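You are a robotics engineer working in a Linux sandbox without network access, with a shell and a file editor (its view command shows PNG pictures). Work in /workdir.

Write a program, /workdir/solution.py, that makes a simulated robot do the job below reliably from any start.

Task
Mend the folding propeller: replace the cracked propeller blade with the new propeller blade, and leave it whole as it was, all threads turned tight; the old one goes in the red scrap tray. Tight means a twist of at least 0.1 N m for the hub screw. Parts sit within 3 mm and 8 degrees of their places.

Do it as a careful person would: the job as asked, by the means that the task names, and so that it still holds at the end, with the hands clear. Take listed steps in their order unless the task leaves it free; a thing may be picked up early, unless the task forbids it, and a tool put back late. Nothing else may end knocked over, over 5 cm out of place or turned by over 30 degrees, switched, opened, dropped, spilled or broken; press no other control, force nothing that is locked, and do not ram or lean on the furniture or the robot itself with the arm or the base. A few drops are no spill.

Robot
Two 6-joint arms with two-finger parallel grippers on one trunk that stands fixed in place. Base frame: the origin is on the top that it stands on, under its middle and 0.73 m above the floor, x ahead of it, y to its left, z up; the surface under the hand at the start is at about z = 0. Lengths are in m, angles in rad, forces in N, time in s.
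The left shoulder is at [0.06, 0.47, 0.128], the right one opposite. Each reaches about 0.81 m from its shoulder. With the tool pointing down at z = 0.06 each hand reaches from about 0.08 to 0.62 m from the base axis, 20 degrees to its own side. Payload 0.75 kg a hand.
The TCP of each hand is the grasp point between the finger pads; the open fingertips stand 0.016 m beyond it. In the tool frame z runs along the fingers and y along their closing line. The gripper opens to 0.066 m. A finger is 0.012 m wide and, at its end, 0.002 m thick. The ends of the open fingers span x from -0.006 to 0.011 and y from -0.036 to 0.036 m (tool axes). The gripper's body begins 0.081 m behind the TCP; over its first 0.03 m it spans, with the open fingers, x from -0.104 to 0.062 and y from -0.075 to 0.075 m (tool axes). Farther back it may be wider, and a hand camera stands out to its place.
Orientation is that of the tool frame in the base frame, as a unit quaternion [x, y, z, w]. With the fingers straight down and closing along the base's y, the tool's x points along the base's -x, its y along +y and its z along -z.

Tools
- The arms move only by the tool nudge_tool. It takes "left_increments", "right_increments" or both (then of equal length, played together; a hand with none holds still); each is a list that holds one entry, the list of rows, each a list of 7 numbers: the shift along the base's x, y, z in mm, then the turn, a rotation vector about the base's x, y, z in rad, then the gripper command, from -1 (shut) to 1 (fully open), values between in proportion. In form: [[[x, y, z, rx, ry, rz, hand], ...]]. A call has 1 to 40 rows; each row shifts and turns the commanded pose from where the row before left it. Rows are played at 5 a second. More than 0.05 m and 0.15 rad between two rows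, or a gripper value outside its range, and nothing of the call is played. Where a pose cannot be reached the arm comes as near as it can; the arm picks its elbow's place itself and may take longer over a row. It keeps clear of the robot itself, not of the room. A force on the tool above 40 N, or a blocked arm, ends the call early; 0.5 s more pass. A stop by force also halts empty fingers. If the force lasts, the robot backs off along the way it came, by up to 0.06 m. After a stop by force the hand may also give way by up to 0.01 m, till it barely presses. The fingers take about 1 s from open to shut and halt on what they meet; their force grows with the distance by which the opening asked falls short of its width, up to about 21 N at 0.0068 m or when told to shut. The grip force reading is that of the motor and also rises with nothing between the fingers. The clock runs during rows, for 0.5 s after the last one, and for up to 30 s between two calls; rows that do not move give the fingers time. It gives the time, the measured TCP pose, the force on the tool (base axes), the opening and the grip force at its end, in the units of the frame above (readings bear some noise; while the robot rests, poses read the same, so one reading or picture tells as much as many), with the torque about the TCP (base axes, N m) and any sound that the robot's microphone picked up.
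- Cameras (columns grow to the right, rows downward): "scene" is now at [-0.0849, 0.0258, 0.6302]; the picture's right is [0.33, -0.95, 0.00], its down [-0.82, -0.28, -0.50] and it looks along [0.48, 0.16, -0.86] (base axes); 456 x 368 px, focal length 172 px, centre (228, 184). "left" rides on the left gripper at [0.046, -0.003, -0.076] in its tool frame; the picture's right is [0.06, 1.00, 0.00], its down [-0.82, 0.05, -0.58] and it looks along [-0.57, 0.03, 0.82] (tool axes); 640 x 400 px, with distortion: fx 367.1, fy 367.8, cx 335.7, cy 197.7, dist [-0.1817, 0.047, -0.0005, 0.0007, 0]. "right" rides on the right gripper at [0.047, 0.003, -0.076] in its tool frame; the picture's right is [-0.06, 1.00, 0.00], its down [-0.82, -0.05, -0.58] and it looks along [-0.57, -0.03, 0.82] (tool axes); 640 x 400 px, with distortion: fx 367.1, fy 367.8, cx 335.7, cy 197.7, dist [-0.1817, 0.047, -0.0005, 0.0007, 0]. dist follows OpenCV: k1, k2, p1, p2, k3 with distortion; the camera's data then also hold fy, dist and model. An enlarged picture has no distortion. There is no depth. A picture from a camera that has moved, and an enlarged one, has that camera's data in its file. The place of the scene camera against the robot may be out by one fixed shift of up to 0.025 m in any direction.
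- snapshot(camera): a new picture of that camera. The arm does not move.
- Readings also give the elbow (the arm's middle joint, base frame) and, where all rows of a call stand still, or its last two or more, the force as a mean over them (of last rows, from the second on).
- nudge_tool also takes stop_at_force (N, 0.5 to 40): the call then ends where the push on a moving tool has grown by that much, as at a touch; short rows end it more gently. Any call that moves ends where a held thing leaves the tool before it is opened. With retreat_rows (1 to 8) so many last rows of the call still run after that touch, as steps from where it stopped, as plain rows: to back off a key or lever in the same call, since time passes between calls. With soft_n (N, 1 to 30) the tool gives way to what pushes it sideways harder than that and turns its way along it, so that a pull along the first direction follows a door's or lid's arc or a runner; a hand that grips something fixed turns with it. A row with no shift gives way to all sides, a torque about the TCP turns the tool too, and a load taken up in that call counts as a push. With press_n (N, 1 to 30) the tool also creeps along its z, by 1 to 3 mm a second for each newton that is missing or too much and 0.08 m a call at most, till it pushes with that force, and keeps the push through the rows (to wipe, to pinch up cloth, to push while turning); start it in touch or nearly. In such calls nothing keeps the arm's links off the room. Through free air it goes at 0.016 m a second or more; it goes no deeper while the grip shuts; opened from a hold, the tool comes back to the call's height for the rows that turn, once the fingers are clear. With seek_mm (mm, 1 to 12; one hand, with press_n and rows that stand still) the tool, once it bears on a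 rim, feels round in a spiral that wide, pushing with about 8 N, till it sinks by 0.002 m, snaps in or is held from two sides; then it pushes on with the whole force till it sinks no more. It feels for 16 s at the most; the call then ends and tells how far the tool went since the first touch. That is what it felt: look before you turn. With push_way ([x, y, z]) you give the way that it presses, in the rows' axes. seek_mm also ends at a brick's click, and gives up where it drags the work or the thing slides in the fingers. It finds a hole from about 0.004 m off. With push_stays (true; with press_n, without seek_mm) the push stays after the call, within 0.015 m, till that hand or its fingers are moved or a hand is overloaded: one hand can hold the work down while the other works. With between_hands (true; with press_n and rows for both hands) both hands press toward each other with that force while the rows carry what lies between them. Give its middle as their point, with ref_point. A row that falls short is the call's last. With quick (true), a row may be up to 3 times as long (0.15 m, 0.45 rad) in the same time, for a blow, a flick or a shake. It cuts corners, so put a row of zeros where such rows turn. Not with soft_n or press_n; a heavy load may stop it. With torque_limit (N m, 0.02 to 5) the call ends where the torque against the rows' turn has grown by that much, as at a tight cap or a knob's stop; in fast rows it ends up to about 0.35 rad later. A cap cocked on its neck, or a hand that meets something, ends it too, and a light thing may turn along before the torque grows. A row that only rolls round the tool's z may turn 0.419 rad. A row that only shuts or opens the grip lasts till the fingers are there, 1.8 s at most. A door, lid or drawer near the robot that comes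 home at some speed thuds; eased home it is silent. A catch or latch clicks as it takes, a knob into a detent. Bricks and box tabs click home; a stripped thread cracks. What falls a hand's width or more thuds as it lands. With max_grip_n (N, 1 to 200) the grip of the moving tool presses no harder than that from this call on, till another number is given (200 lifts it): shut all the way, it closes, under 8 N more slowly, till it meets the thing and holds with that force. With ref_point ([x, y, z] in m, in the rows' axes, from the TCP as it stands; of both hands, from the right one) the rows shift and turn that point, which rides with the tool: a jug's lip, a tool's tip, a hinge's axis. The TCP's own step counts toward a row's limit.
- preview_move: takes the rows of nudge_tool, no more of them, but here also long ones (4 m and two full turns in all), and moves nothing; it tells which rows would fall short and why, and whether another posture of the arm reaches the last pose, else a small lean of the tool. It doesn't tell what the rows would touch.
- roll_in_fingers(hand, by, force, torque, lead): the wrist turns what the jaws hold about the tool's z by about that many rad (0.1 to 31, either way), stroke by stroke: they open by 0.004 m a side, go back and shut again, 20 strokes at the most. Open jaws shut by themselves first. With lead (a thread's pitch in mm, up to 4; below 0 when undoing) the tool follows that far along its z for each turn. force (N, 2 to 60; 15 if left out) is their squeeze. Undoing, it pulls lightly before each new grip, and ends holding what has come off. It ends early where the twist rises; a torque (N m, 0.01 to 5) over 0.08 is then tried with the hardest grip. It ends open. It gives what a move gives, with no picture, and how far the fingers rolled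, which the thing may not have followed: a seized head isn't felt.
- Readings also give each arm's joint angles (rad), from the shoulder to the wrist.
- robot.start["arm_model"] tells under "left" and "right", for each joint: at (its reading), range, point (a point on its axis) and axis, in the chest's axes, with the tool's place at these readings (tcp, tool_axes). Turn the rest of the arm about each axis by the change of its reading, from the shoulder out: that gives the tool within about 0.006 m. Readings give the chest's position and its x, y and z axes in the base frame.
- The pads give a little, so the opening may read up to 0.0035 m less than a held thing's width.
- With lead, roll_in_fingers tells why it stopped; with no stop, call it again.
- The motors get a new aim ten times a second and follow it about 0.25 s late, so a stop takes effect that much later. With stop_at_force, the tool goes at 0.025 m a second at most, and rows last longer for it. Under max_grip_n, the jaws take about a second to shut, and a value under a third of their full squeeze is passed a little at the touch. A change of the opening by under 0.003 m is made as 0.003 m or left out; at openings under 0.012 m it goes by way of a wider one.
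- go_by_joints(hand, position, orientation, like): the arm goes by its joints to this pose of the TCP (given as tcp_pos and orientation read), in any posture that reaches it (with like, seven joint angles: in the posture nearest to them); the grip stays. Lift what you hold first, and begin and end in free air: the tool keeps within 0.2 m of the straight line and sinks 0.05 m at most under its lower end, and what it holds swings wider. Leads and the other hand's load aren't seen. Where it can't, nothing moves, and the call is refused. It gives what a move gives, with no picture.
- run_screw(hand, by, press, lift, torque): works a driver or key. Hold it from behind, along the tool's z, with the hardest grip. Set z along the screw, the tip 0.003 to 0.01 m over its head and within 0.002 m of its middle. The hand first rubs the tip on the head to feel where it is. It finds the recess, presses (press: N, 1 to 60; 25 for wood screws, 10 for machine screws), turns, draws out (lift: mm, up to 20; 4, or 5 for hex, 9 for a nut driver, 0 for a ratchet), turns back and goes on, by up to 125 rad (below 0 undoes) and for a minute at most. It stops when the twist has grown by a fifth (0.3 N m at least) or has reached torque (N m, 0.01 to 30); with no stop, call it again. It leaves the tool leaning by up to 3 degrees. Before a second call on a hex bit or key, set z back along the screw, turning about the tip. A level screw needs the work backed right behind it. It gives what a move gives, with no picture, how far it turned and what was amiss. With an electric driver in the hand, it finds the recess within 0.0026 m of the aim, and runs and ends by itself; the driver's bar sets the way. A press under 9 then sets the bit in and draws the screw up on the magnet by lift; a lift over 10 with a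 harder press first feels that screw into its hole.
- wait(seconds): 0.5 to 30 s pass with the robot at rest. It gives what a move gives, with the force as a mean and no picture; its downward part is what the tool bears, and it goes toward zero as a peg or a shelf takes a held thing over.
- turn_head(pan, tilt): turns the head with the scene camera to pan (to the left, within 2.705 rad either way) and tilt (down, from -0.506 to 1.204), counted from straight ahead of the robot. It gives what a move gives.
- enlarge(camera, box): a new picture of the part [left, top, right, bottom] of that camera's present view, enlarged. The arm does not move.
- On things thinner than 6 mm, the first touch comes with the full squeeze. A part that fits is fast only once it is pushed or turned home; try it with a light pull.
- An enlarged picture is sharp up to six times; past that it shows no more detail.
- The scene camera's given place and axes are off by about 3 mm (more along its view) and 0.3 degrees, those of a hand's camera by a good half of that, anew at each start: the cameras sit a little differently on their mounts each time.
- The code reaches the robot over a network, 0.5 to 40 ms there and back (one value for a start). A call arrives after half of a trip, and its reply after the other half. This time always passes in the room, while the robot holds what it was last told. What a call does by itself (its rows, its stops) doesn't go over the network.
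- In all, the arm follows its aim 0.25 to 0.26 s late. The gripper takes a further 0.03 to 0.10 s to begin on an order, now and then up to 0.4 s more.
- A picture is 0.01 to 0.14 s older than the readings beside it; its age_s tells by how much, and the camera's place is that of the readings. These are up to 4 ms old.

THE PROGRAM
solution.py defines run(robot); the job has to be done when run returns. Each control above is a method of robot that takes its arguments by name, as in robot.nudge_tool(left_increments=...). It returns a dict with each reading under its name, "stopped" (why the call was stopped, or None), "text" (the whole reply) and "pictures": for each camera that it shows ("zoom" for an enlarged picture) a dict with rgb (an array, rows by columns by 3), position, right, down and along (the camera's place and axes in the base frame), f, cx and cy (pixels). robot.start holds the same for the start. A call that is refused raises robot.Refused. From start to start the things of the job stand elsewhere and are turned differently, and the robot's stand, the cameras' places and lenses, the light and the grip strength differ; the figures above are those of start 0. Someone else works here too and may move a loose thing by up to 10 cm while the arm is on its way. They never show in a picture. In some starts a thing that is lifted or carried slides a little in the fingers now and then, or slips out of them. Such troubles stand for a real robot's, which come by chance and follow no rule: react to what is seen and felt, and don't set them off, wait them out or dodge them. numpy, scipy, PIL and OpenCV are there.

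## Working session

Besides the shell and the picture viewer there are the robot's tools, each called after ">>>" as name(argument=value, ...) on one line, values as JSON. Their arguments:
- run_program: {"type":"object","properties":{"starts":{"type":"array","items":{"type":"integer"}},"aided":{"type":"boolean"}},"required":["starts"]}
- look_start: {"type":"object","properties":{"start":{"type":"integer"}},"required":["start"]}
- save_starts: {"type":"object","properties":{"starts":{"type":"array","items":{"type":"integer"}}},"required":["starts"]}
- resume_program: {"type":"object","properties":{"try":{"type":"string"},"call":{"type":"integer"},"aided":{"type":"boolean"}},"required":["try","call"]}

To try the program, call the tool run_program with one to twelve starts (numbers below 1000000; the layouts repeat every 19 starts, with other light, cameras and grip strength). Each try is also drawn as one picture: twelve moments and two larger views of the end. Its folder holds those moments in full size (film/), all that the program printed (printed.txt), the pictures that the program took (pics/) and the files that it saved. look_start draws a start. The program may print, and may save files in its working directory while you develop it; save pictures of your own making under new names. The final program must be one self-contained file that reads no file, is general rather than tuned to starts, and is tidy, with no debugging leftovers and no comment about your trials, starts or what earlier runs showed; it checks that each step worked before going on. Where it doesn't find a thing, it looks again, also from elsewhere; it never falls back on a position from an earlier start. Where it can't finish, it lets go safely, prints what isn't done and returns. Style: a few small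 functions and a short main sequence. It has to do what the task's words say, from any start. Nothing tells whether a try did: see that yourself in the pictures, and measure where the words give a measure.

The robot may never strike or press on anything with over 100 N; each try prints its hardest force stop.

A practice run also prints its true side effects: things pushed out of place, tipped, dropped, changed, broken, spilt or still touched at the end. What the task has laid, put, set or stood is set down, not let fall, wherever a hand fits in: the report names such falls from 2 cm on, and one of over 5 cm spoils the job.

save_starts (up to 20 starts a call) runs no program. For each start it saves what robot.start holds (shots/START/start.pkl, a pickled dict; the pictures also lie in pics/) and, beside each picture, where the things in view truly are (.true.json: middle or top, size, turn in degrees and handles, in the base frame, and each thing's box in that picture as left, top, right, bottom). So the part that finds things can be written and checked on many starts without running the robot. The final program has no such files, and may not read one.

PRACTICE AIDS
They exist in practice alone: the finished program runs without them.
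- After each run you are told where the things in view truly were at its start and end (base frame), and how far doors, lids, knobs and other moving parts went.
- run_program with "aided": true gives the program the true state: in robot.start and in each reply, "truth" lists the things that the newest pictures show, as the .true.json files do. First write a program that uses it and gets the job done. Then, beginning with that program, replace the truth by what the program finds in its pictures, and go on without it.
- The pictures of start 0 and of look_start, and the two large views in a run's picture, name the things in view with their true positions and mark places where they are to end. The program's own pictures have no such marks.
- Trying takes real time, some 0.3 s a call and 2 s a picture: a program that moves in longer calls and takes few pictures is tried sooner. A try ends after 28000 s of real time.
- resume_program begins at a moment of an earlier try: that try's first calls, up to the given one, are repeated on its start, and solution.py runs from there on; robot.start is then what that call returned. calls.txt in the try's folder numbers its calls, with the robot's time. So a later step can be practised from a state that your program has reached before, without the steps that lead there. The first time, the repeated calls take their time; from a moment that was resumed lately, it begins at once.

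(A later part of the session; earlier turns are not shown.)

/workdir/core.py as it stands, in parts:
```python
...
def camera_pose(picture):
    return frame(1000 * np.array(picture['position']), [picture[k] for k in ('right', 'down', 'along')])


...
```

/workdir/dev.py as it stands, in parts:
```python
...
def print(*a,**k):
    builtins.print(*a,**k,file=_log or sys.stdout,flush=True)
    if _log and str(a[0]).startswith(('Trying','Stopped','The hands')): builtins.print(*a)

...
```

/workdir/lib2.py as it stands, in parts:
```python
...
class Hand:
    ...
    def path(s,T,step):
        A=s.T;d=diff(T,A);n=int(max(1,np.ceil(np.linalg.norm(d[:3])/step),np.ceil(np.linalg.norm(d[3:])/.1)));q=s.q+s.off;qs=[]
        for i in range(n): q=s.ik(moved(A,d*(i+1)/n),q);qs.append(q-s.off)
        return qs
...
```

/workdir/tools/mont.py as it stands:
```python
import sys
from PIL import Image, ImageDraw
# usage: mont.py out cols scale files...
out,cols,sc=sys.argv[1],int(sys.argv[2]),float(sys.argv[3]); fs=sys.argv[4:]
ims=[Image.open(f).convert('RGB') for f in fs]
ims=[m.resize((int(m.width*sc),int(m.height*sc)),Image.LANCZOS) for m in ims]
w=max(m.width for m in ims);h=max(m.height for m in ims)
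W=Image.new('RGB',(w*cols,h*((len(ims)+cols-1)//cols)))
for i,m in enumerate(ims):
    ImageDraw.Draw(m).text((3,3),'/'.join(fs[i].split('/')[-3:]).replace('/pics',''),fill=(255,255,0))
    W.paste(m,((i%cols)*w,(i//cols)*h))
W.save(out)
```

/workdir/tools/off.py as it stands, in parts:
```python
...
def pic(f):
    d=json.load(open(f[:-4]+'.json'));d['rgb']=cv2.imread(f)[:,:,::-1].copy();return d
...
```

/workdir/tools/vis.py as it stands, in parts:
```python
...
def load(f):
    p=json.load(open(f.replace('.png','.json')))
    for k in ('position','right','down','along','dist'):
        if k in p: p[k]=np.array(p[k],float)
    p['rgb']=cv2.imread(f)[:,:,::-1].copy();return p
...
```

```bash
cd /workdir; ls; ls tools; ls runs | tail -30
```

```text
core.py
core_v1.py
core_v3.py
dev.py
drv.py
e.py
e_drop.py
e_drv.py
e_fing.py
e_full.py
fin
job.py
job_v1.py
job_v2.py
job_v3.py
layouts.pkl
lg
lib0.py
lib1.py
lib2.py
mk
models.py
models_v3.py
pics
runs
shots
solution.py
start0
t1.py
t2.py
t3.py
tools
cset.py
e1.py
ed.py
ef.py
kin.py
mont.py
off.py
plan.py
relay.py
t.py
tf.py
turns.py
vis.py
089_start3
089_start43
089_start5
092_start12
092_start16
092_start18
092_start21
092_start24
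092_start26
092_start3
092_start5
093_start5
094_start40
094_start41
094_start43
094_start47
094_start49
094_start50
094_start51
094_start52
094_start53
094_start54
094_start55
094_start56
095_start41
095_start43
095_start49
095_start50
095_start52
095_start55
```

```bash
cd /workdir && cat tools/off.py tools/tf.py tools/cset.py tools/ed.py tools/plan.py; ls shots/900 shots/900/pics; python3 -c "
import json
d=json.load(open('shots/900/pics/000_scene.true.json'))
for t in (d if isinstance(d,list) else d['things']): print({k:v for k,v in t.items() if k not in ('handles',)})
" | cut -c1-250
```

```text
"""offline harness: from off import *"""
import json,glob,sys,os
OFF=1
exec(''.join(open('/workdir/'+f).read() for f in ('core.py','models.py','job.py','dev.py')))
def pic(f):
    d=json.load(open(f[:-4]+'.json'));d['rgb']=cv2.imread(f)[:,:,::-1].copy();return d
def ortho(v,T,xs,ys,z,scale=4):
    X,Y=np.meshgrid(np.arange(*xs,1/scale),np.arange(*ys,1/scale)[::-1]);u=v.project(apply(T,np.dstack([X,Y,X*0+z]))).astype(np.float32)
    im=np.clip(cv2.remap(v.image,u[...,0],u[...,1],cv2.INTER_LINEAR)*1.3,0,255).astype(np.uint8)[:,:,::-1].copy()
    for x in range(int(np.ceil(xs[0]/10)*10),int(xs[1]),10):
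        for y in range(int(np.ceil(ys[0]/5)*5),int(ys[1]),5): cv2.circle(im,(int((x-xs[0])*scale),int((ys[1]-y)*scale)),1,(0,255,255) if y else (255,0,255),-1)
        cv2.putText(im,str(x),(int((x-xs[0])*scale)-8,10),0,.33,(255,255,255))
    return im
from off import *
import off
LOUD[0]=0;P=builtins.print
def old(arm,view,fingers): return off._fit(view,fingers)
def new(arm,view,fingers):
    for outline in fingers.outlines: off._fit(view,fingers,[outline],.5)
    return off._fit(view,fingers,least=.75)
res={}
for s in (52,55,41,40,43,47,49,50,51,53,54,56):
    z=sorted(glob.glob('/workdir/runs/094_start%d/pics/*zoom*.png'%s))[:2]
    for i in (0,1):
        p=pic(z[i]);out=[]
        ref=None
        for name,f in (('new',new),('old',old)):
            rng=np.random.default_rng(s);errs=[]
            for k in range(8):
                b=restore(None,'094_start%d/survey.pkl'%s);arm=b.arms[i];E0=arm.eye.local.copy()
                if k: arm.eye.local=ref@pose(rng.normal(size=3)*[2,2,3.5])
                fingers=Body(arm.belief,'f',[(finger(arm.gap,side,50),'dark') for side in(-1,1)]);fingers.put(pose(),np.zeros(6),arm)
                ok=f(arm,View(p,arm.eye,arm.gains),fingers)
                if ref is None: ref=arm.eye.local.copy();first=(inv(E0)@ref)[:3,3]
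                errs.append((norm((arm.eye.local-ref)[:3,3]),ok))
            out.append('%s max %.1f bad %d notok %d'%(name,max(e for e,_ in errs),sum(e>1 for e,_ in errs),sum(not o for _,o in errs)))
        P(s,i,first.round(1),out)
from off import *
L=pickle.load(open('/workdir/layouts.pkl','rb'))
def scenes():
    seen=set()
    for d in sorted(glob.glob('/workdir/runs/08[4-9]_start*')):
        s=int(d.split('start')[1]);z=sorted(glob.glob(d+'/pics/*zoom.png'));w=sorted(glob.glob(d+'/pics/*_scene.png'))
        z=[f for f in z if json.load(open(f[:-4]+'.json'))['position'][2]>.45]
        if s in seen or not z or len(w)<2: continue
        seen.add(s);p=pic(z[0]);yield 'run',s,View(p,Eye(camera_pose(p)),white_balance(pic(w[1])['rgb']))
    for d in sorted(glob.glob('/workdir/shots/*')):
        p=pic(d+'/pics/000_scene.png');yield 'shot',int(d.split('/')[-1]),View(p,Eye(camera_pose(p)),white_balance(p['rgb']))
def hands():
    for d in sorted(glob.glob('/workdir/shots/*')):
        for side in('left','right'):
            p=pic(d+'/pics/000_%s.png'%side);yield side,int(d.split('/')[-1]),View(p,Eye(camera_pose(p)),white_balance(p['rgb']))
def true_new(s):
    x,y,a=L[s%19]['new'];return flat(x*1e3,y*1e3,0,np.radians(a))@pose((-78,0,0))
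def true_hub(s): return flat(*np.array(L[s%19].get('hub',(.255,-.05)))*1e3)
def chroma(v,P):
    u=v.project(P);u=u[v.shows(u)]
    c=np.stack([map_coordinates(v.image[...,i],[u[:,1],u[:,0]],order=1) for i in range(3)],1);return c,c/(c.sum(1,keepdims=True)+15)
def sub(f,a,b,n=1):
    f='/workdir/'+f;s=open(f).read();assert s.count(a)>=1,(f,a);open(f,'w').write(s.replace(a,b) if n==0 else s.replace(a,b,n))
def cut(f,a,b,new):
    f='/workdir/'+f;s=open(f).read();i=s.index(a);j=s.index(b,i) if b else len(s);open(f,'w').write(s[:i]+new+s[j:])
from off import *
import time,off,multiprocessing as mp
L=pickle.load(open('/workdir/layouts.pkl','rb'));G=off.__dict__;P=builtins.print;out=[];G['print']=lambda *a:None
G['Grip']=type('Grip',(),{'__new__':lambda c,*a:object.__new__(c)}) ;b=restore(None,'084_start9/end.pkl')
b.new.grip=b.old.grip=None;relink(b);b.screws=[Screw(-18),Screw(18)]
for t in (b.jig,b.tray,b.cap,b.plate,b.old,b.new): t.found=True;t.hints=()
for a in b.arms: a.limits[4,0]=STRAIGHT_WRIST
b.parts=[b.cap,b.plate,b.old,b.new]
def edge(bench,blade,side=1):
    spots, uprights = relay_spots(bench), np.vstack(bench.uprights())
    for grip, arm in product(EDGE_GRIPS, bench.arms):
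        near = arm.may_reach(spots @ grip.pose) & can_take(bench, arm, blade.pose[None], grip)
        for spot in spots[near]:
            path=tipping(spot, grip, side)
            if arm.plan(*path, margin=2) is not None and not any(hand_hits(T, uprights) for T in path):
                out.append('EDGE%s%d'%(arm.side[0],EDGE_GRIPS.index(grip)));sd(bench,blade,spot);return True
G['shift_on_edge']=edge
def seg(p,c,yaw,l,w):
    d=p[...,:2]-np.array(c);c_,s_=np.cos(yaw),np.sin(yaw);u=d[...,0]*c_+d[...,1]*s_;v=-d[...,0]*s_+d[...,1]*c_
    return np.hypot(np.maximum(abs(u)-l/2,0),np.maximum(abs(v)-w/2,0))
def tk(b,arm,t,g,lift=0): out.append('%s%s'%(arm.side[0],BLADE_GRIPS.index(g) if g in BLADE_GRIPS else ''))
def sd(b,t,p): t.parent,t.local=None,p;out.append('(%d %d %d)'%(*p[:2,3],np.degrees(yaw_of(p))))
G.update(take=tk,set_down=sd,search=lambda *a:0,park=lambda *a:0,mount=lambda *a:0,in_tray=lambda b:b.old.pose[2,3]==4)
def one(k):
    s=k%19;l=L[s];rng=np.random.default_rng(k)
    for a in (b.left,b.right): a.error[:]=0;a.error[:6]=rng.normal(size=6)*[.02,.012,.012,.03,.04,.03]
    t0=time.time();hub=np.array(l.get('hub',(.255,-.05)))*1e3;f=lambda n:(np.array(l[n][:2])*1e3,np.radians(l[n][2]))
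    b.jig.local=flat(*hub);b.tray.parent=None;b.tray.local=flat(*f('tray')[0],0,f('tray')[1]);out.clear()
    b.new.parent=None;b.new.local=flat(*f('new')[0],0,f('new')[1])@pose((-78,0,0))
    for t in (b.old,b.cap,b.plate): t.parent,t.local=b.jig,t.seat
    far=(hub[0]+102)*630/558-85;lx=f('tray')[0][0]+55
    def clr(b):
        o=[((( hub[0]-31+far)/2,hub[1]),0,far-hub[0]+31,400),(*f('drv'),208,40),(*f('tray'),240,90),((0,0),0,110,110),(*f('blk'),76,36),((lx+100,60),0,200,420)]
        o+=[(apply(t.pose,(78,0,0))[:2],yaw_of(t.pose),184,37) for t in (b.new,b.old) if not t.parent]+[(t.pose[:2,3],0,58,58) for t in (b.cap,b.plate) if not t.parent]
        return lambda p:np.min([seg(p,*a) for a in o],0)
    G['clearance']=clr
    try: put_aside(b,b.cap);put_aside(b,b.plate);scrap(b,b.old);out.append('|');fit_blade(b,b.new)
    except Failure as e: out.append('FAIL '+str(e))
    return '%d/%d %s %.0fs'%(s,k,' '.join(out),time.time()-t0)
if __name__=='__main__':
  with mp.Pool(int(os.cpu_count())) as p:
    for r in p.imap(one,range(int(sys.argv[1]),int(sys.argv[2]))): P(r,flush=True)
shots/900:
pics
start.pkl

shots/900/pics:
000_left.json
000_left.png
000_left.true.json
000_right.json
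000_right.png
000_right.true.json
000_scene.json
000_scene.png
000_scene.true.json
{'name': 'propeller blade', 'centre': [0.355, 0.046, 0.067], 'size': [0.18, 0.033, 0.01], 'yaw': 90.0, 'tilt': 0, 'foot_top_z': [0.062, 0.072], 'box': [194, 161, 248, 170]}
{'name': 'propeller blade', 'centre': [0.173, 0.041, 0.005], 'size': [0.18, 0.033, 0.01], 'yaw': -155.0, 'tilt': 0, 'foot_top_z': [0.0, 0.01], 'box': [208, 202, 235, 259]}
{'name': 'hub plate', 'centre': [0.355, -0.05, 0.08], 'size': [0.054, 0.054, 0.016], 'yaw': -90.0, 'tilt': 0, 'foot_top_z': [0.072, 0.088]}
{'name': 'spinner cap', 'centre': [0.355, -0.05, 0.094], 'size': [0.055, 0.055, 0.035], 'yaw': -90.0, 'tilt': 0, 'foot_top_z': [0.076, 0.112], 'box': [246, 155, 265, 172]}
{'name': 'cracked propeller blade', 'centre': [0.355, -0.146, 0.067], 'size': [0.18, 0.033, 0.01], 'yaw': -90.0, 'tilt': 0, 'foot_top_z': [0.062, 0.072], 'box': [263, 162, 316, 173]}
{'name': 'scrap', 'top': [0.47, 0.17, 0.004], 'size': [0.224, 0.069], 'yaw': -90.0}
{'name': 'red scrap tray', 'centre': [0.47, 0.17, 0.011], 'size': [0.23, 0.075, 0.022], 'yaw': -90.0, 'tilt': 0, 'foot_top_z': [0.0, 0.022], 'box': [156, 135, 224, 158]}
{'name': 'cross screwdriver', 'centre': [0.176, -0.215, 0.015], 'size': [0.204, 0.034, 0.031], 'yaw': 52.0, 'tilt': 0, 'foot_top_z': [0.0, 0.031], 'box': [281, 211, 348, 259]}
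{'name': 'screw block', 'centre': [0.459, -0.202, 0.004], 'size': [0.07, 0.03, 0.007], 'yaw': -71.0, 'tilt': 0, 'foot_top_z': [0.0, 0.007], 'box': [285, 149, 308, 161]}
{'name': 'lens cap', 'centre': [0.275, 0.405, 0.006], 'size': [0.044, 0.044, 0.011], 'yaw': -90.0, 'tilt': 0, 'foot_top_z': [0.0, 0.011], 'box': [101, 185, 116, 198]}
{'name': 'camera lens', 'centre': [0.46, 0.405, 0.015], 'size': [0.038, 0.038, 0.03], 'yaw': -90.0, 'tilt': 0, 'foot_top_z': [0.0, 0.03], 'box': [118, 138, 131, 151]}
{'name': 'propeller leaflet', 'centre': [0.637, -0.043, 0.133], 'size': [0.42, 0.193, 0.265], 'yaw': -91.0, 'tilt': 0, 'foot_top_z': [0.0, 0.265], 'box': [192, 38, 320, 139]}
{'name': 'large silver thumb nut', 'centre': [0.275, 0.48, 0.007], 'size': [0.026, 0.026, 0.013], 'yaw': -90.0, 'tilt': 0, 'foot_top_z': [0.0, 0.013], 'box': [80, 186, 90, 194]}
```

```bash
cd /workdir && ls runs/094_start40 | head -30; ls runs/094_start40/pics | head; ls runs/094_start40/*locate*
```

```text
calls.txt
d001.pkl
d007.pkl
d013.pkl
d019.pkl
d025.pkl
d031.pkl
d037.pkl
d043.pkl
d049.pkl
d055.pkl
d061.pkl
d067.pkl
d073.pkl
d079.pkl
d085.pkl
d091.pkl
d097.pkl
d103.pkl
d109.pkl
d115.pkl
d121.pkl
d127.pkl
d133.pkl
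d139.pkl
d145.pkl
d151.pkl
d157.pkl
d163.pkl
d169.pkl
000_left.json
000_left.png
000_right.json
000_right.png
000_scene.json
000_scene.png
018_scene.json
018_scene.png
020_scene.json
020_scene.png
runs/094_start40/v003_locate.png
runs/094_start40/v005_locate.png
runs/094_start40/v007_locate.png
runs/094_start40/v031_locate.png
```

```bash
cd /workdir && python3 - <<'E'
import pickle,numpy as np
L=pickle.load(open('layouts.pkl','rb'))
for s in range(19):
    l=L[s];print(s,{k:tuple(np.round(v,3)) for k,v in l.items()})
E
python3 tools/mont.py /tmp/m.png 3 1.0 runs/094_start40/v003_locate.png runs/094_start41/v003_locate.png runs/094_start43/v003_locate.png runs/094_start47/v003_locate.png runs/094_start52/v003_locate.png runs/094_start55/v003_locate.png
```

```text
0 {'new': (np.float64(0.125), np.float64(0.093), np.float64(-66.0)), 'hub': (np.float64(0.305), np.float64(0.0)), 'tray': (np.float64(0.42), np.float64(0.22), np.float64(-90.0)), 'blk': (np.float64(0.43), np.float64(0.017), np.float64(-120.0)), 'drv': (np.float64(0.115), np.float64(-0.178), np.float64(106.0))}
1 {'new': (np.float64(0.194), np.float64(0.057), np.float64(-133.0)), 'hub': (np.float64(0.355), np.float64(-0.05)), 'tray': (np.float64(0.47), np.float64(0.17), np.float64(-90.0)), 'drv': (np.float64(0.173), np.float64(-0.236), np.float64(78.0)), 'blk': (np.float64(0.423), np.float64(-0.137), np.float64(-96.0))}
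2 {'new': (np.float64(0.185), np.float64(0.082), np.float64(171.0)), 'hub': (np.float64(0.355), np.float64(-0.05)), 'tray': (np.float64(0.47), np.float64(0.17), np.float64(-90.0)), 'drv': (np.float64(0.377), np.float64(-0.308), np.float64(45.0)), 'blk': (np.float64(0.455), np.float64(-0.158), np.float64(-113.0))}
3 {'new': (np.float64(0.19), np.float64(0.233), np.float64(-125.0)), 'hub': (np.float64(0.255), np.float64(-0.05)), 'tray': (np.float64(0.347), np.float64(0.028), np.float64(-89.0)), 'blk': (np.float64(0.347), np.float64(-0.211), np.float64(-62.0)), 'drv': (np.float64(0.115), np.float64(-0.156), np.float64(61.0))}
4 {'new': (np.float64(0.162), np.float64(-0.085), np.float64(-46.0)), 'hub': (np.float64(0.355), np.float64(-0.15)), 'tray': (np.float64(0.47), np.float64(0.07), np.float64(-90.0)), 'drv': (np.float64(0.269), np.float64(-0.349), np.float64(114.0)), 'blk': (np.float64(0.462), np.float64(-0.307), np.float64(-124.0))}
5 {'new': (np.float64(0.061), np.float64(0.144), np.float64(33.0)), 'hub': (np.float64(0.305), np.float64(-0.05)), 'blk': (np.float64(0.402), np.float64(-0.201), np.float64(-113.0)), 'tray': (np.float64(0.42), np.float64(0.17), np.float64(-90.0)), 'drv': (np.float64(0.134), np.float64(-0.133), np.float64(118.0))}
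6 {'new': (np.float64(0.142), np.float64(0.074), np.float64(-128.0)), 'hub': (np.float64(0.305), np.float64(-0.05)), 'tray': (np.float64(0.42), np.float64(0.17), np.float64(-90.0)), 'blk': (np.float64(0.386), np.float64(-0.032), np.float64(-77.0)), 'drv': (np.float64(0.156), np.float64(-0.258), np.float64(78.0))}
7 {'new': (np.float64(0.173), np.float64(0.041), np.float64(-155.0)), 'hub': (np.float64(0.355), np.float64(-0.05)), 'blk': (np.float64(0.459), np.float64(-0.202), np.float64(-72.0)), 'drv': (np.float64(0.175), np.float64(-0.215), np.float64(52.0)), 'tray': (np.float64(0.47), np.float64(0.17), np.float64(-90.0))}
8 {'new': (np.float64(0.191), np.float64(0.049), np.float64(-26.0)), 'hub': (np.float64(0.355), np.float64(-0.05)), 'tray': (np.float64(0.47), np.float64(0.17), np.float64(-90.0)), 'blk': (np.float64(0.462), np.float64(-0.112), np.float64(-117.0)), 'drv': (np.float64(0.165), np.float64(-0.235), np.float64(67.0))}
9 {'new': (np.float64(0.164), np.float64(0.031), np.float64(-69.0)), 'tray': (np.float64(0.37), np.float64(0.17), np.float64(-90.0)), 'blk': (np.float64(0.382), np.float64(-0.201), np.float64(-83.0)), 'drv': (np.float64(0.037), np.float64(-0.174), np.float64(102.0))}
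10 {'new': (np.float64(0.228), np.float64(0.184), np.float64(71.0)), 'hub': (np.float64(0.305), np.float64(-0.1)), 'tray': (np.float64(0.42), np.float64(0.12), np.float64(-90.0)), 'blk': (np.float64(0.4), np.float64(-0.156), np.float64(-108.0)), 'drv': (np.float64(0.143), np.float64(-0.237), np.float64(109.0))}
11 {'new': (np.float64(0.185), np.float64(0.105), np.float64(28.0)), 'hub': (np.float64(0.355), np.float64(-0.05)), 'drv': (np.float64(0.24), np.float64(-0.141), np.float64(92.0)), 'tray': (np.float64(0.47), np.float64(0.17), np.float64(-90.0)), 'blk': (np.float64(0.461), np.float64(-0.139), np.float64(-57.0))}
12 {'new': (np.float64(0.156), np.float64(0.084), np.float64(-91.0)), 'hub': (np.float64(0.305), np.float64(-0.05)), 'tray': (np.float64(0.42), np.float64(0.17), np.float64(-90.0)), 'blk': (np.float64(0.429), np.float64(-0.169), np.float64(-122.0)), 'drv': (np.float64(0.127), np.float64(-0.152), np.float64(92.0))}
13 {'new': (np.float64(0.309), np.float64(0.201), np.float64(-4.0)), 'hub': (np.float64(0.355), np.float64(-0.1)), 'drv': (np.float64(0.23), np.float64(-0.281), np.float64(114.0)), 'blk': (np.float64(0.485), np.float64(-0.187), np.float64(-80.0)), 'tray': (np.float64(0.47), np.float64(0.12), np.float64(-90.0))}
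14 {'new': (np.float64(0.179), np.float64(0.053), np.float64(30.0)), 'hub': (np.float64(0.355), np.float64(-0.1)), 'tray': (np.float64(0.47), np.float64(0.12), np.float64(-90.0)), 'drv': (np.float64(0.126), np.float64(-0.173), np.float64(122.0)), 'blk': (np.float64(0.507), np.float64(-0.134), np.float64(-90.0))}
15 {'new': (np.float64(0.129), np.float64(0.074), np.float64(-79.0)), 'hub': (np.float64(0.305), np.float64(-0.1)), 'tray': (np.float64(0.42), np.float64(0.12), np.float64(-90.0)), 'blk': (np.float64(0.419), np.float64(-0.137), np.float64(-107.0)), 'drv': (np.float64(0.123), np.float64(-0.203), np.float64(111.0))}
16 {'new': (np.float64(0.175), np.float64(0.003), np.float64(-171.0)), 'hub': (np.float64(0.355), np.float64(-0.05)), 'blk': (np.float64(0.433), np.float64(-0.214), np.float64(-109.0)), 'drv': (np.float64(0.229), np.float64(-0.258), np.float64(85.0)), 'tray': (np.float64(0.424), np.float64(0.05), np.float64(-90.0))}
17 {'new': (np.float64(0.061), np.float64(0.107), np.float64(178.0)), 'hub': (np.float64(0.305), np.float64(-0.1)), 'tray': (np.float64(0.42), np.float64(0.12), np.float64(-90.0)), 'blk': (np.float64(0.408), np.float64(-0.122), np.float64(-104.0)), 'drv': (np.float64(0.142), np.float64(-0.205), np.float64(65.0))}
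18 {'new': (np.float64(0.186), np.float64(0.161), np.float64(144.0)), 'hub': (np.float64(0.305), np.float64(-0.1)), 'tray': (np.float64(0.42), np.float64(0.12), np.float64(-90.0)), 'blk': (np.float64(0.406), np.float64(-0.13), np.float64(-117.0)), 'drv': (np.float64(0.11), np.float64(-0.225), np.float64(91.0))}
```

View /tmp/m.png

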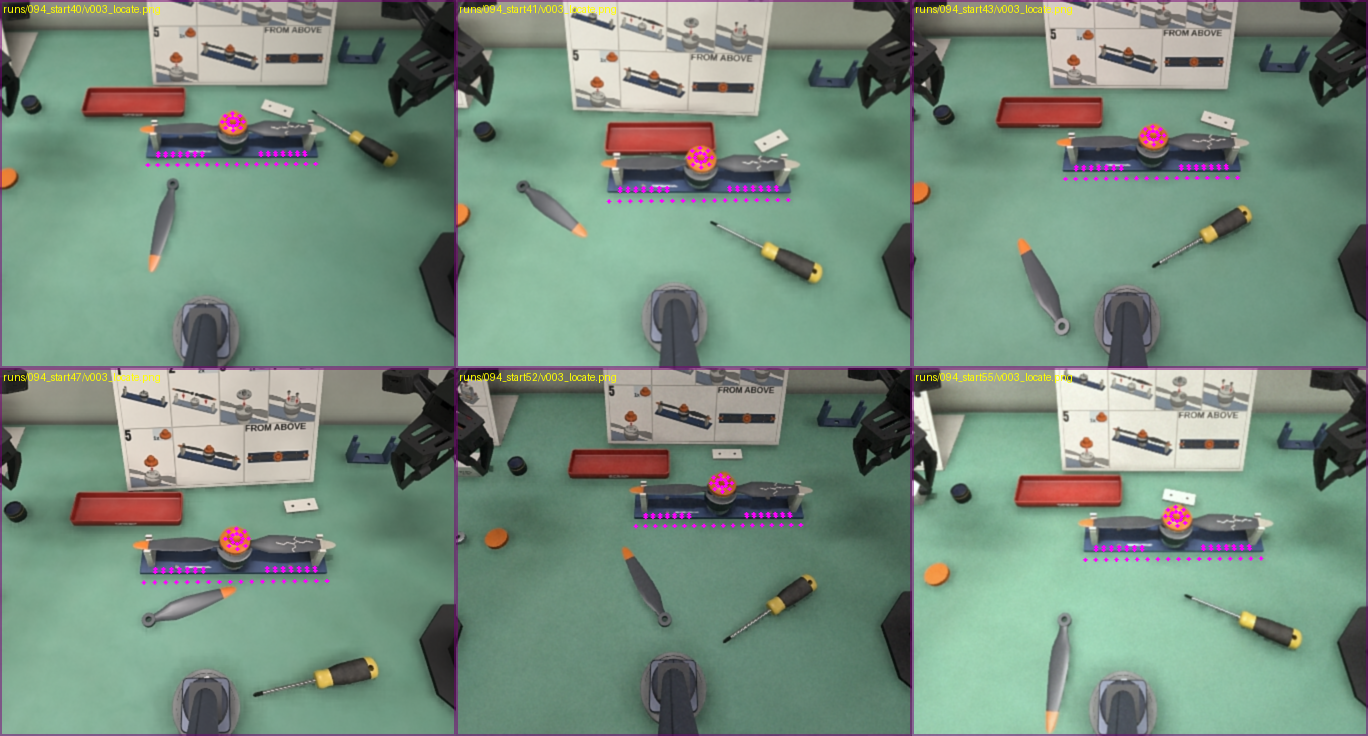

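```bash
cd /workdir && for s in 41 43 49 50 52 55; do echo == $s; W=170 ./lg 095 $s 'SET|TOPPLED|DROP|FAILED' | tail -7; done; grep -n "" runs/095_start43/calls.txt | tail -3; ls runs/095_start43 | grep pkl | grep -v '^d[0-9]'
```

```text
== 41
SET 7 drift [-1.7 0.5] lat [-2.8 -0.4] z 7.4 F-3 held [(16, 0), (8, 0), (8, 0)] after [(8, 0), (8, 0), (8, 0)]
SET 4 drift [-0.1 0.2] lat [1. 0.3] z 4.8 F-0 held [(13, 0), (8, 1), (8, 0)] after [(8, 0), (8, 0), (8, 0)]
SET -1.5 drift [2.1 0.9] lat [1. 0.1] z -0.1 F-1 held [(8, 0), (8, 0), (8, 0)] after [(8, 0), (8, 0), (8, 0)]
SET -1.5 drift [ 2.2 -1.2] lat [ 1.8 -1.8] z -0.4 F1 held [(8, 0), (8, 0), (8, 0)] after [(8, 0), (8, 0), (8, 0)]
SET -1.5 drift [ 0.6 -0.2] lat [ 0. -0.4] z -0.7 F5 held [(8, 0), (8, 0), (8, 0)] after [(8, 0), (8, 0), (8, 0)]
SET -1.5 drift [-0.3 -0.1] lat [ 0.7 -0.4] z -0.1 F-0 held [(8, 0), (7, 60), (8, 0)] after [(8, 0), (7, 60), (8, 0)]
TOPPLED
== 43
SET 4 drift [-0. -0.1] lat [-0.8 0. ] z 2.6 F-2 held [(12, 1), (8, 0), (8, 0)] after [(8, 0), (8, 0), (8, 0)]
SET 7 drift [ 0.1 -0.3] lat [ 0.7 -0.1] z 6.1 F-2 held [(15, 1), (8, 0), (8, 1)] after [(8, 0), (8, 0), (8, 0)]
SET 4 drift [-0.1 0.2] lat [0.5 0.8] z 4.3 F-1 held [(13, 1), (8, 0), (8, 0)] after [(8, 0), (8, 0), (8, 0)]
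SET -1.5 drift [-0.3 -1. ] lat [-1.4 -1.1] z -0.7 F-1 held [(8, 1), (8, 0), (8, 0)] after [(8, 0), (8, 0), (8, 0)]
SET 7 drift [-0.8 1. ] lat [-3.5 1.3] z 6.7 F-3 held [(16, 1), (8, 1), (8, 1)] after [(8, 0), (8, 0), (8, 0)]
SET 4 drift [0.1 0.9] lat [1.1 1.9] z 4.1 F-2 held [(13, 1), (8, 6), (8, 9)] after [(8, 0), (8, 0), (7, 58)]
TOPPLED
== 49
SET 7 drift [ 0.3 -1.2] lat [-0.9 -0.2] z 5.6 F-5 held [(14, 1), (8, 0), (8, 3)] after [(8, 0), (8, 0), (8, 0)]
SET 4 drift [-0.2 -0.3] lat [-2.1 -1.1] z 4.4 F0 held [(12, 1), (8, 0), (8, 0)] after [(8, 0), (8, 0), (8, 0)]
SET 7 drift [-0.3 -1.1] lat [-0.6 -1.9] z 5.2 F-2 held [(14, 1), (8, 4), (8, 4)] after [(8, 0), (8, 0), (8, 0)]
SET 4 drift [-0.7 0.4] lat [-1.5 3.2] z 5.2 F-1 held [(13, 0), (8, 4), (8, 18)] after [(8, 0), (8, 0), (7, 35)]
TOPPLED
== 50
SET 7 drift [0.1 0.2] lat [ 0.1 -0. ] z 5.2 F-4 held [(13, 1), (8, 0), (8, 0)] after [(8, 0), (8, 0), (8, 0)]
SET 4 drift [ 2.9 -0.3] lat [ 4.6 -0.7] z 5.2 F-1 held [(12, 1), (8, 28), (8, 24)] after [(8, 0), (6, 55), (7, 60)]
TOPPLED
== 52
SET 7 drift [-2.4 1. ] lat [-2. 0.5] z 5.7 F-4 held [(14, 1), (8, 0), (8, 0)] after [(8, 0), (8, 0), (8, 0)]
SET 4 drift [0.3 2.2] lat [1.3 3.9] z 3.2 F-2 held [(12, 1), (8, 1), (8, 3)] after [(8, 0), (8, 0), (8, 0)]
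SET 7 drift [1.5 1.8] lat [4.7 2.5] z 7.3 F-1 held [(17, 1), (9, 1), (9, 1)] after [(8, 0), (8, 0), (8, 0)]
SET 4 drift [-1.6 2.5] lat [-2.4 2. ] z 5.0 F-2 held [(13, 1), (8, 27), (8, 20)] after [(8, 0), (6, 56), (7, 57)]
TOPPLED
== 55
SET 7 drift [-0. -0.4] lat [-0.1 0. ] z 6.2 F-1 held [(14, 1), (8, 4), (8, 4)] after [(8, 0), (8, 0), (8, 0)]
SET 4 drift [ 0.6 -0.1] lat [ 0.1 -1.9] z 3.6 F-2 held [(12, 1), (8, 0), (8, 0)] after [(8, 0), (8, 0), (8, 0)]
SET 7 drift [-0.1 0.5] lat [-0.4 0.9] z 7.2 F-2 held [(15, 0), (8, 1), (8, 0)] after [(8, 0), (8, 0), (8, 0)]
SET 4 drift [0.8 2.5] lat [-0.1 2.2] z 3.3 F-3 held [(10, 1), (8, 1), (8, 0)] after [(8, 0), (8, 0), (8, 0)]
SET -1.5 drift [-0.6 -0.7] lat [-0.2 -1.5] z 0.5 F2 held [(8, 0), (8, 0), (8, 0)] after [(8, 0), (8, 0), (8, 0)]
SET 7 drift [0.9 1.8] lat [2.6 2.8] z 7.3 F-2 held [(16, 2), (15, 42), (8, 2)] after [(8, 0), (7, 44), (8, 0)]
TOPPLED
867:867 1036.4 s snapshot
868:868 1037.4 s wait
869:869 1037.4 s snapshot
toppled.pkl
undone.pkl
```

```bash
cd /workdir && ls runs/095_start43/film | head -20; ls runs/095_start43/*.png | grep -v '/v[0-9]' | head; grep '=====' runs/095_start*/log.txt
```

```text
00_0s.png
01_33s.png
02_81s.png
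03_115s.png
04_171s.png
05_266s.png
06_368s.png
07_560s.png
08_656s.png
09_768s.png
10_948s.png
11_1037s.png
runs/095_start43/film.png
runs/095_start41/log.txt:===== undone 542.7
runs/095_start41/log.txt:===== toppled 1264.4
runs/095_start43/log.txt:===== undone 504.6
runs/095_start43/log.txt:===== toppled 1037.4
runs/095_start49/log.txt:===== undone 486.7
runs/095_start49/log.txt:===== toppled 619.0
runs/095_start50/log.txt:===== undone 530.1
runs/095_start50/log.txt:===== toppled 599.8
runs/095_start52/log.txt:===== undone 450.2
runs/095_start52/log.txt:===== toppled 586.4
runs/095_start55/log.txt:===== undone 496.1
runs/095_start55/log.txt:===== toppled 1015.5
```

```bash
cd /workdir && python3 - <<'E'
import cv2,numpy as np
a=cv2.imread('shots/900/pics/000_scene.png');a=cv2.resize(a,None,fx=2.5,fy=2.5,interpolation=cv2.INTER_CUBIC);cv2.imwrite('/tmp/m.png',a)
E
ls runs/095_start43/film; python3 tools/mont.py /tmp/n.png 2 1.0 runs/095_start43/film/05_266s.png runs/095_start43/film/08_656s.png
```

```text
00_0s.png
01_33s.png
02_81s.png
03_115s.png
04_171s.png
05_266s.png
06_368s.png
07_560s.png
08_656s.png
09_768s.png
10_948s.png
11_1037s.png
```

View /tmp/m.png

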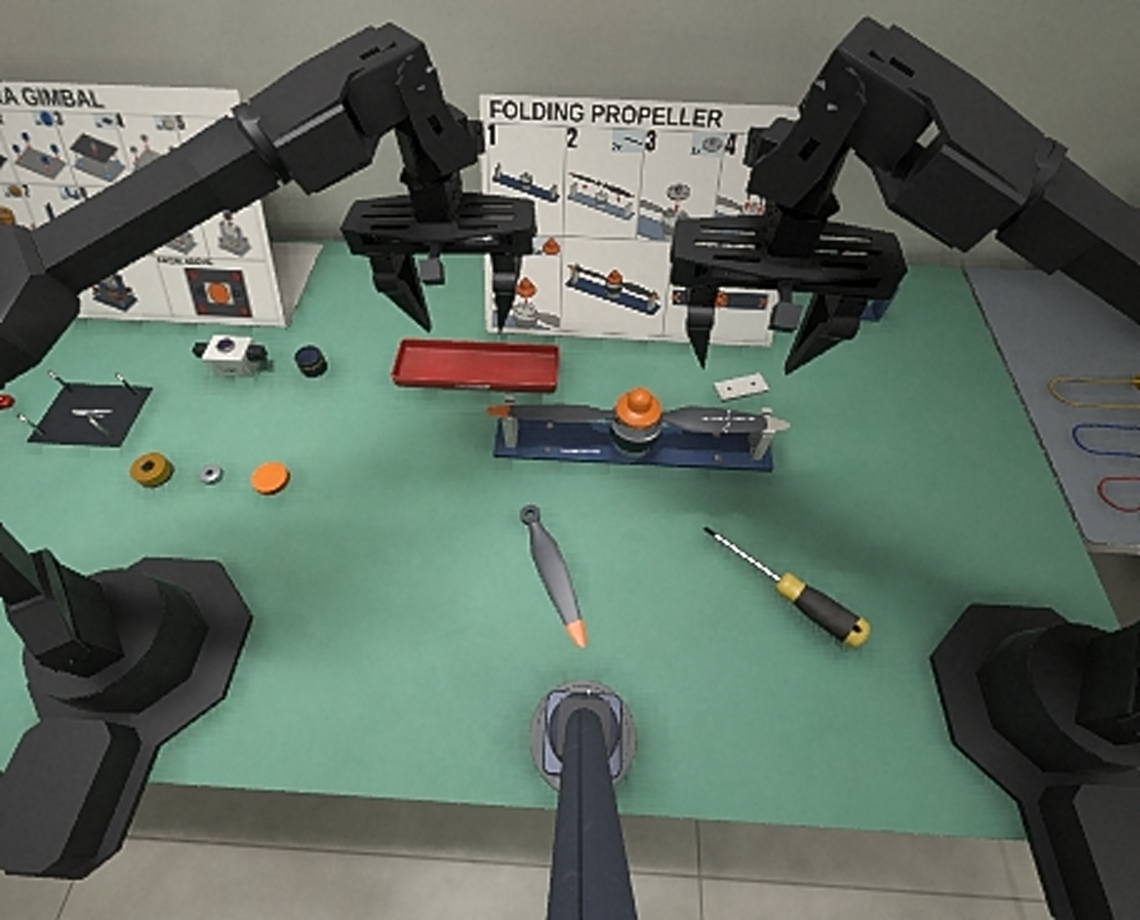

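View /tmp/n.png

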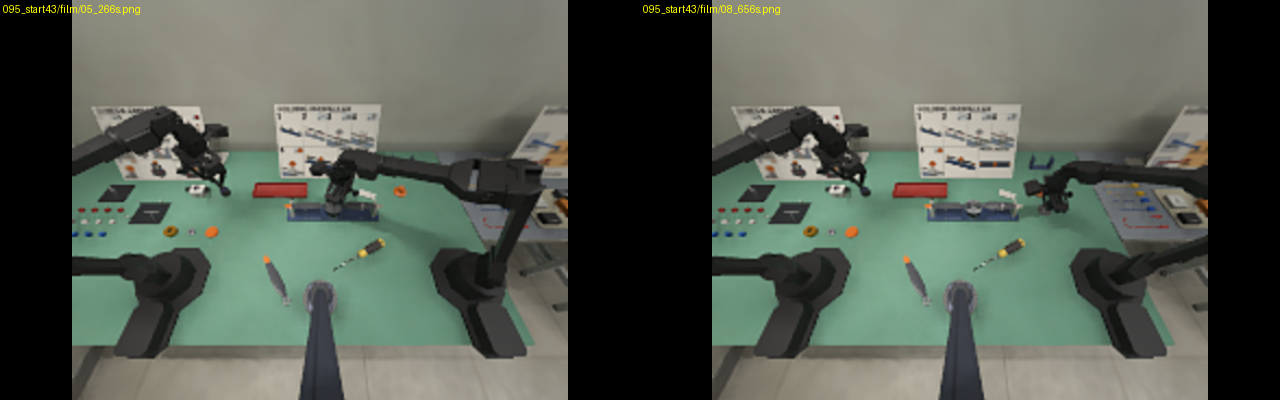

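```bash
cd /workdir/tools && cat > /tmp/t.py <<'E'
import sys;sys.path.insert(0,'/workdir/tools')
from off import *
P=builtins.print
p=pic('/workdir/shots/900/pics/000_scene.png');T=camera_pose(p)
def hit(u,z):
    d=T[:3,:3]@np.r_[(np.array(u)/2.5-[p['cx'],p['cy']])/p['f'],1];return T[:3,3]+d*(z-T[2,3])/d[2]
P(hit((488,330),0),hit((770,346),0),hit((481,95),265),hit((740,387),7))
for s in range(19):
    d=json.load(open('/workdir/shots/%d/pics/000_scene.true.json'%s));d=d if isinstance(d,list) else d['things']
    l=[t for t in d if t['name']=='propeller leaflet'][0];h=[t for t in d if 'hub plate' in t['name']]
    P(s,l['centre'],l['yaw'],h and h[0]['centre'])
E
python3 /tmp/t.py
```

```text
[533.595 169.604   0.   ] [ 529.188 -249.361    0.   ] [671.051 165.564 265.   ] [ 442.704 -196.178    7.   ]
0 [0.589, 0.02, 0.133] -89.0 [0.305, 0.0, 0.08]
1 [0.639, -0.084, 0.133] -91.0 [0.355, -0.05, 0.08]
2 [0.626, -0.075, 0.133] -90.0 [0.355, -0.05, 0.08]
3 [0.519, 0.016, 0.133] -92.0 [0.255, -0.05, 0.08]
4 [0.635, -0.139, 0.133] -92.0 [0.355, -0.15, 0.08]
5 [0.594, -0.029, 0.133] -90.0 [0.305, -0.05, 0.08]
6 [0.581, 0.012, 0.133] -88.0 [0.305, -0.05, 0.08]
7 [0.637, -0.043, 0.133] -91.0 [0.355, -0.05, 0.08]
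8 [0.63, -0.029, 0.133] -93.0 [0.355, -0.05, 0.08]
9 [0.531, -0.024, 0.133] -87.0 []
10 [0.583, -0.066, 0.133] -89.0 [0.305, -0.1, 0.08]
11 [0.64, 0.068, 0.133] -89.0 [0.355, -0.05, 0.08]
12 [0.59, -0.051, 0.133] -91.0 [0.305, -0.05, 0.08]
13 [0.639, -0.095, 0.133] -91.0 [0.355, -0.1, 0.08]
14 [0.637, -0.055, 0.133] -90.0 [0.355, -0.1, 0.08]
15 [0.578, -0.121, 0.133] -90.0 [0.305, -0.1, 0.08]
16 [0.626, 0.082, 0.133] -86.0 [0.355, -0.05, 0.08]
17 [0.58, -0.067, 0.133] -90.0 [0.305, -0.1, 0.08]
18 [0.594, -0.055, 0.133] -90.0 [0.305, -0.1, 0.08]
```

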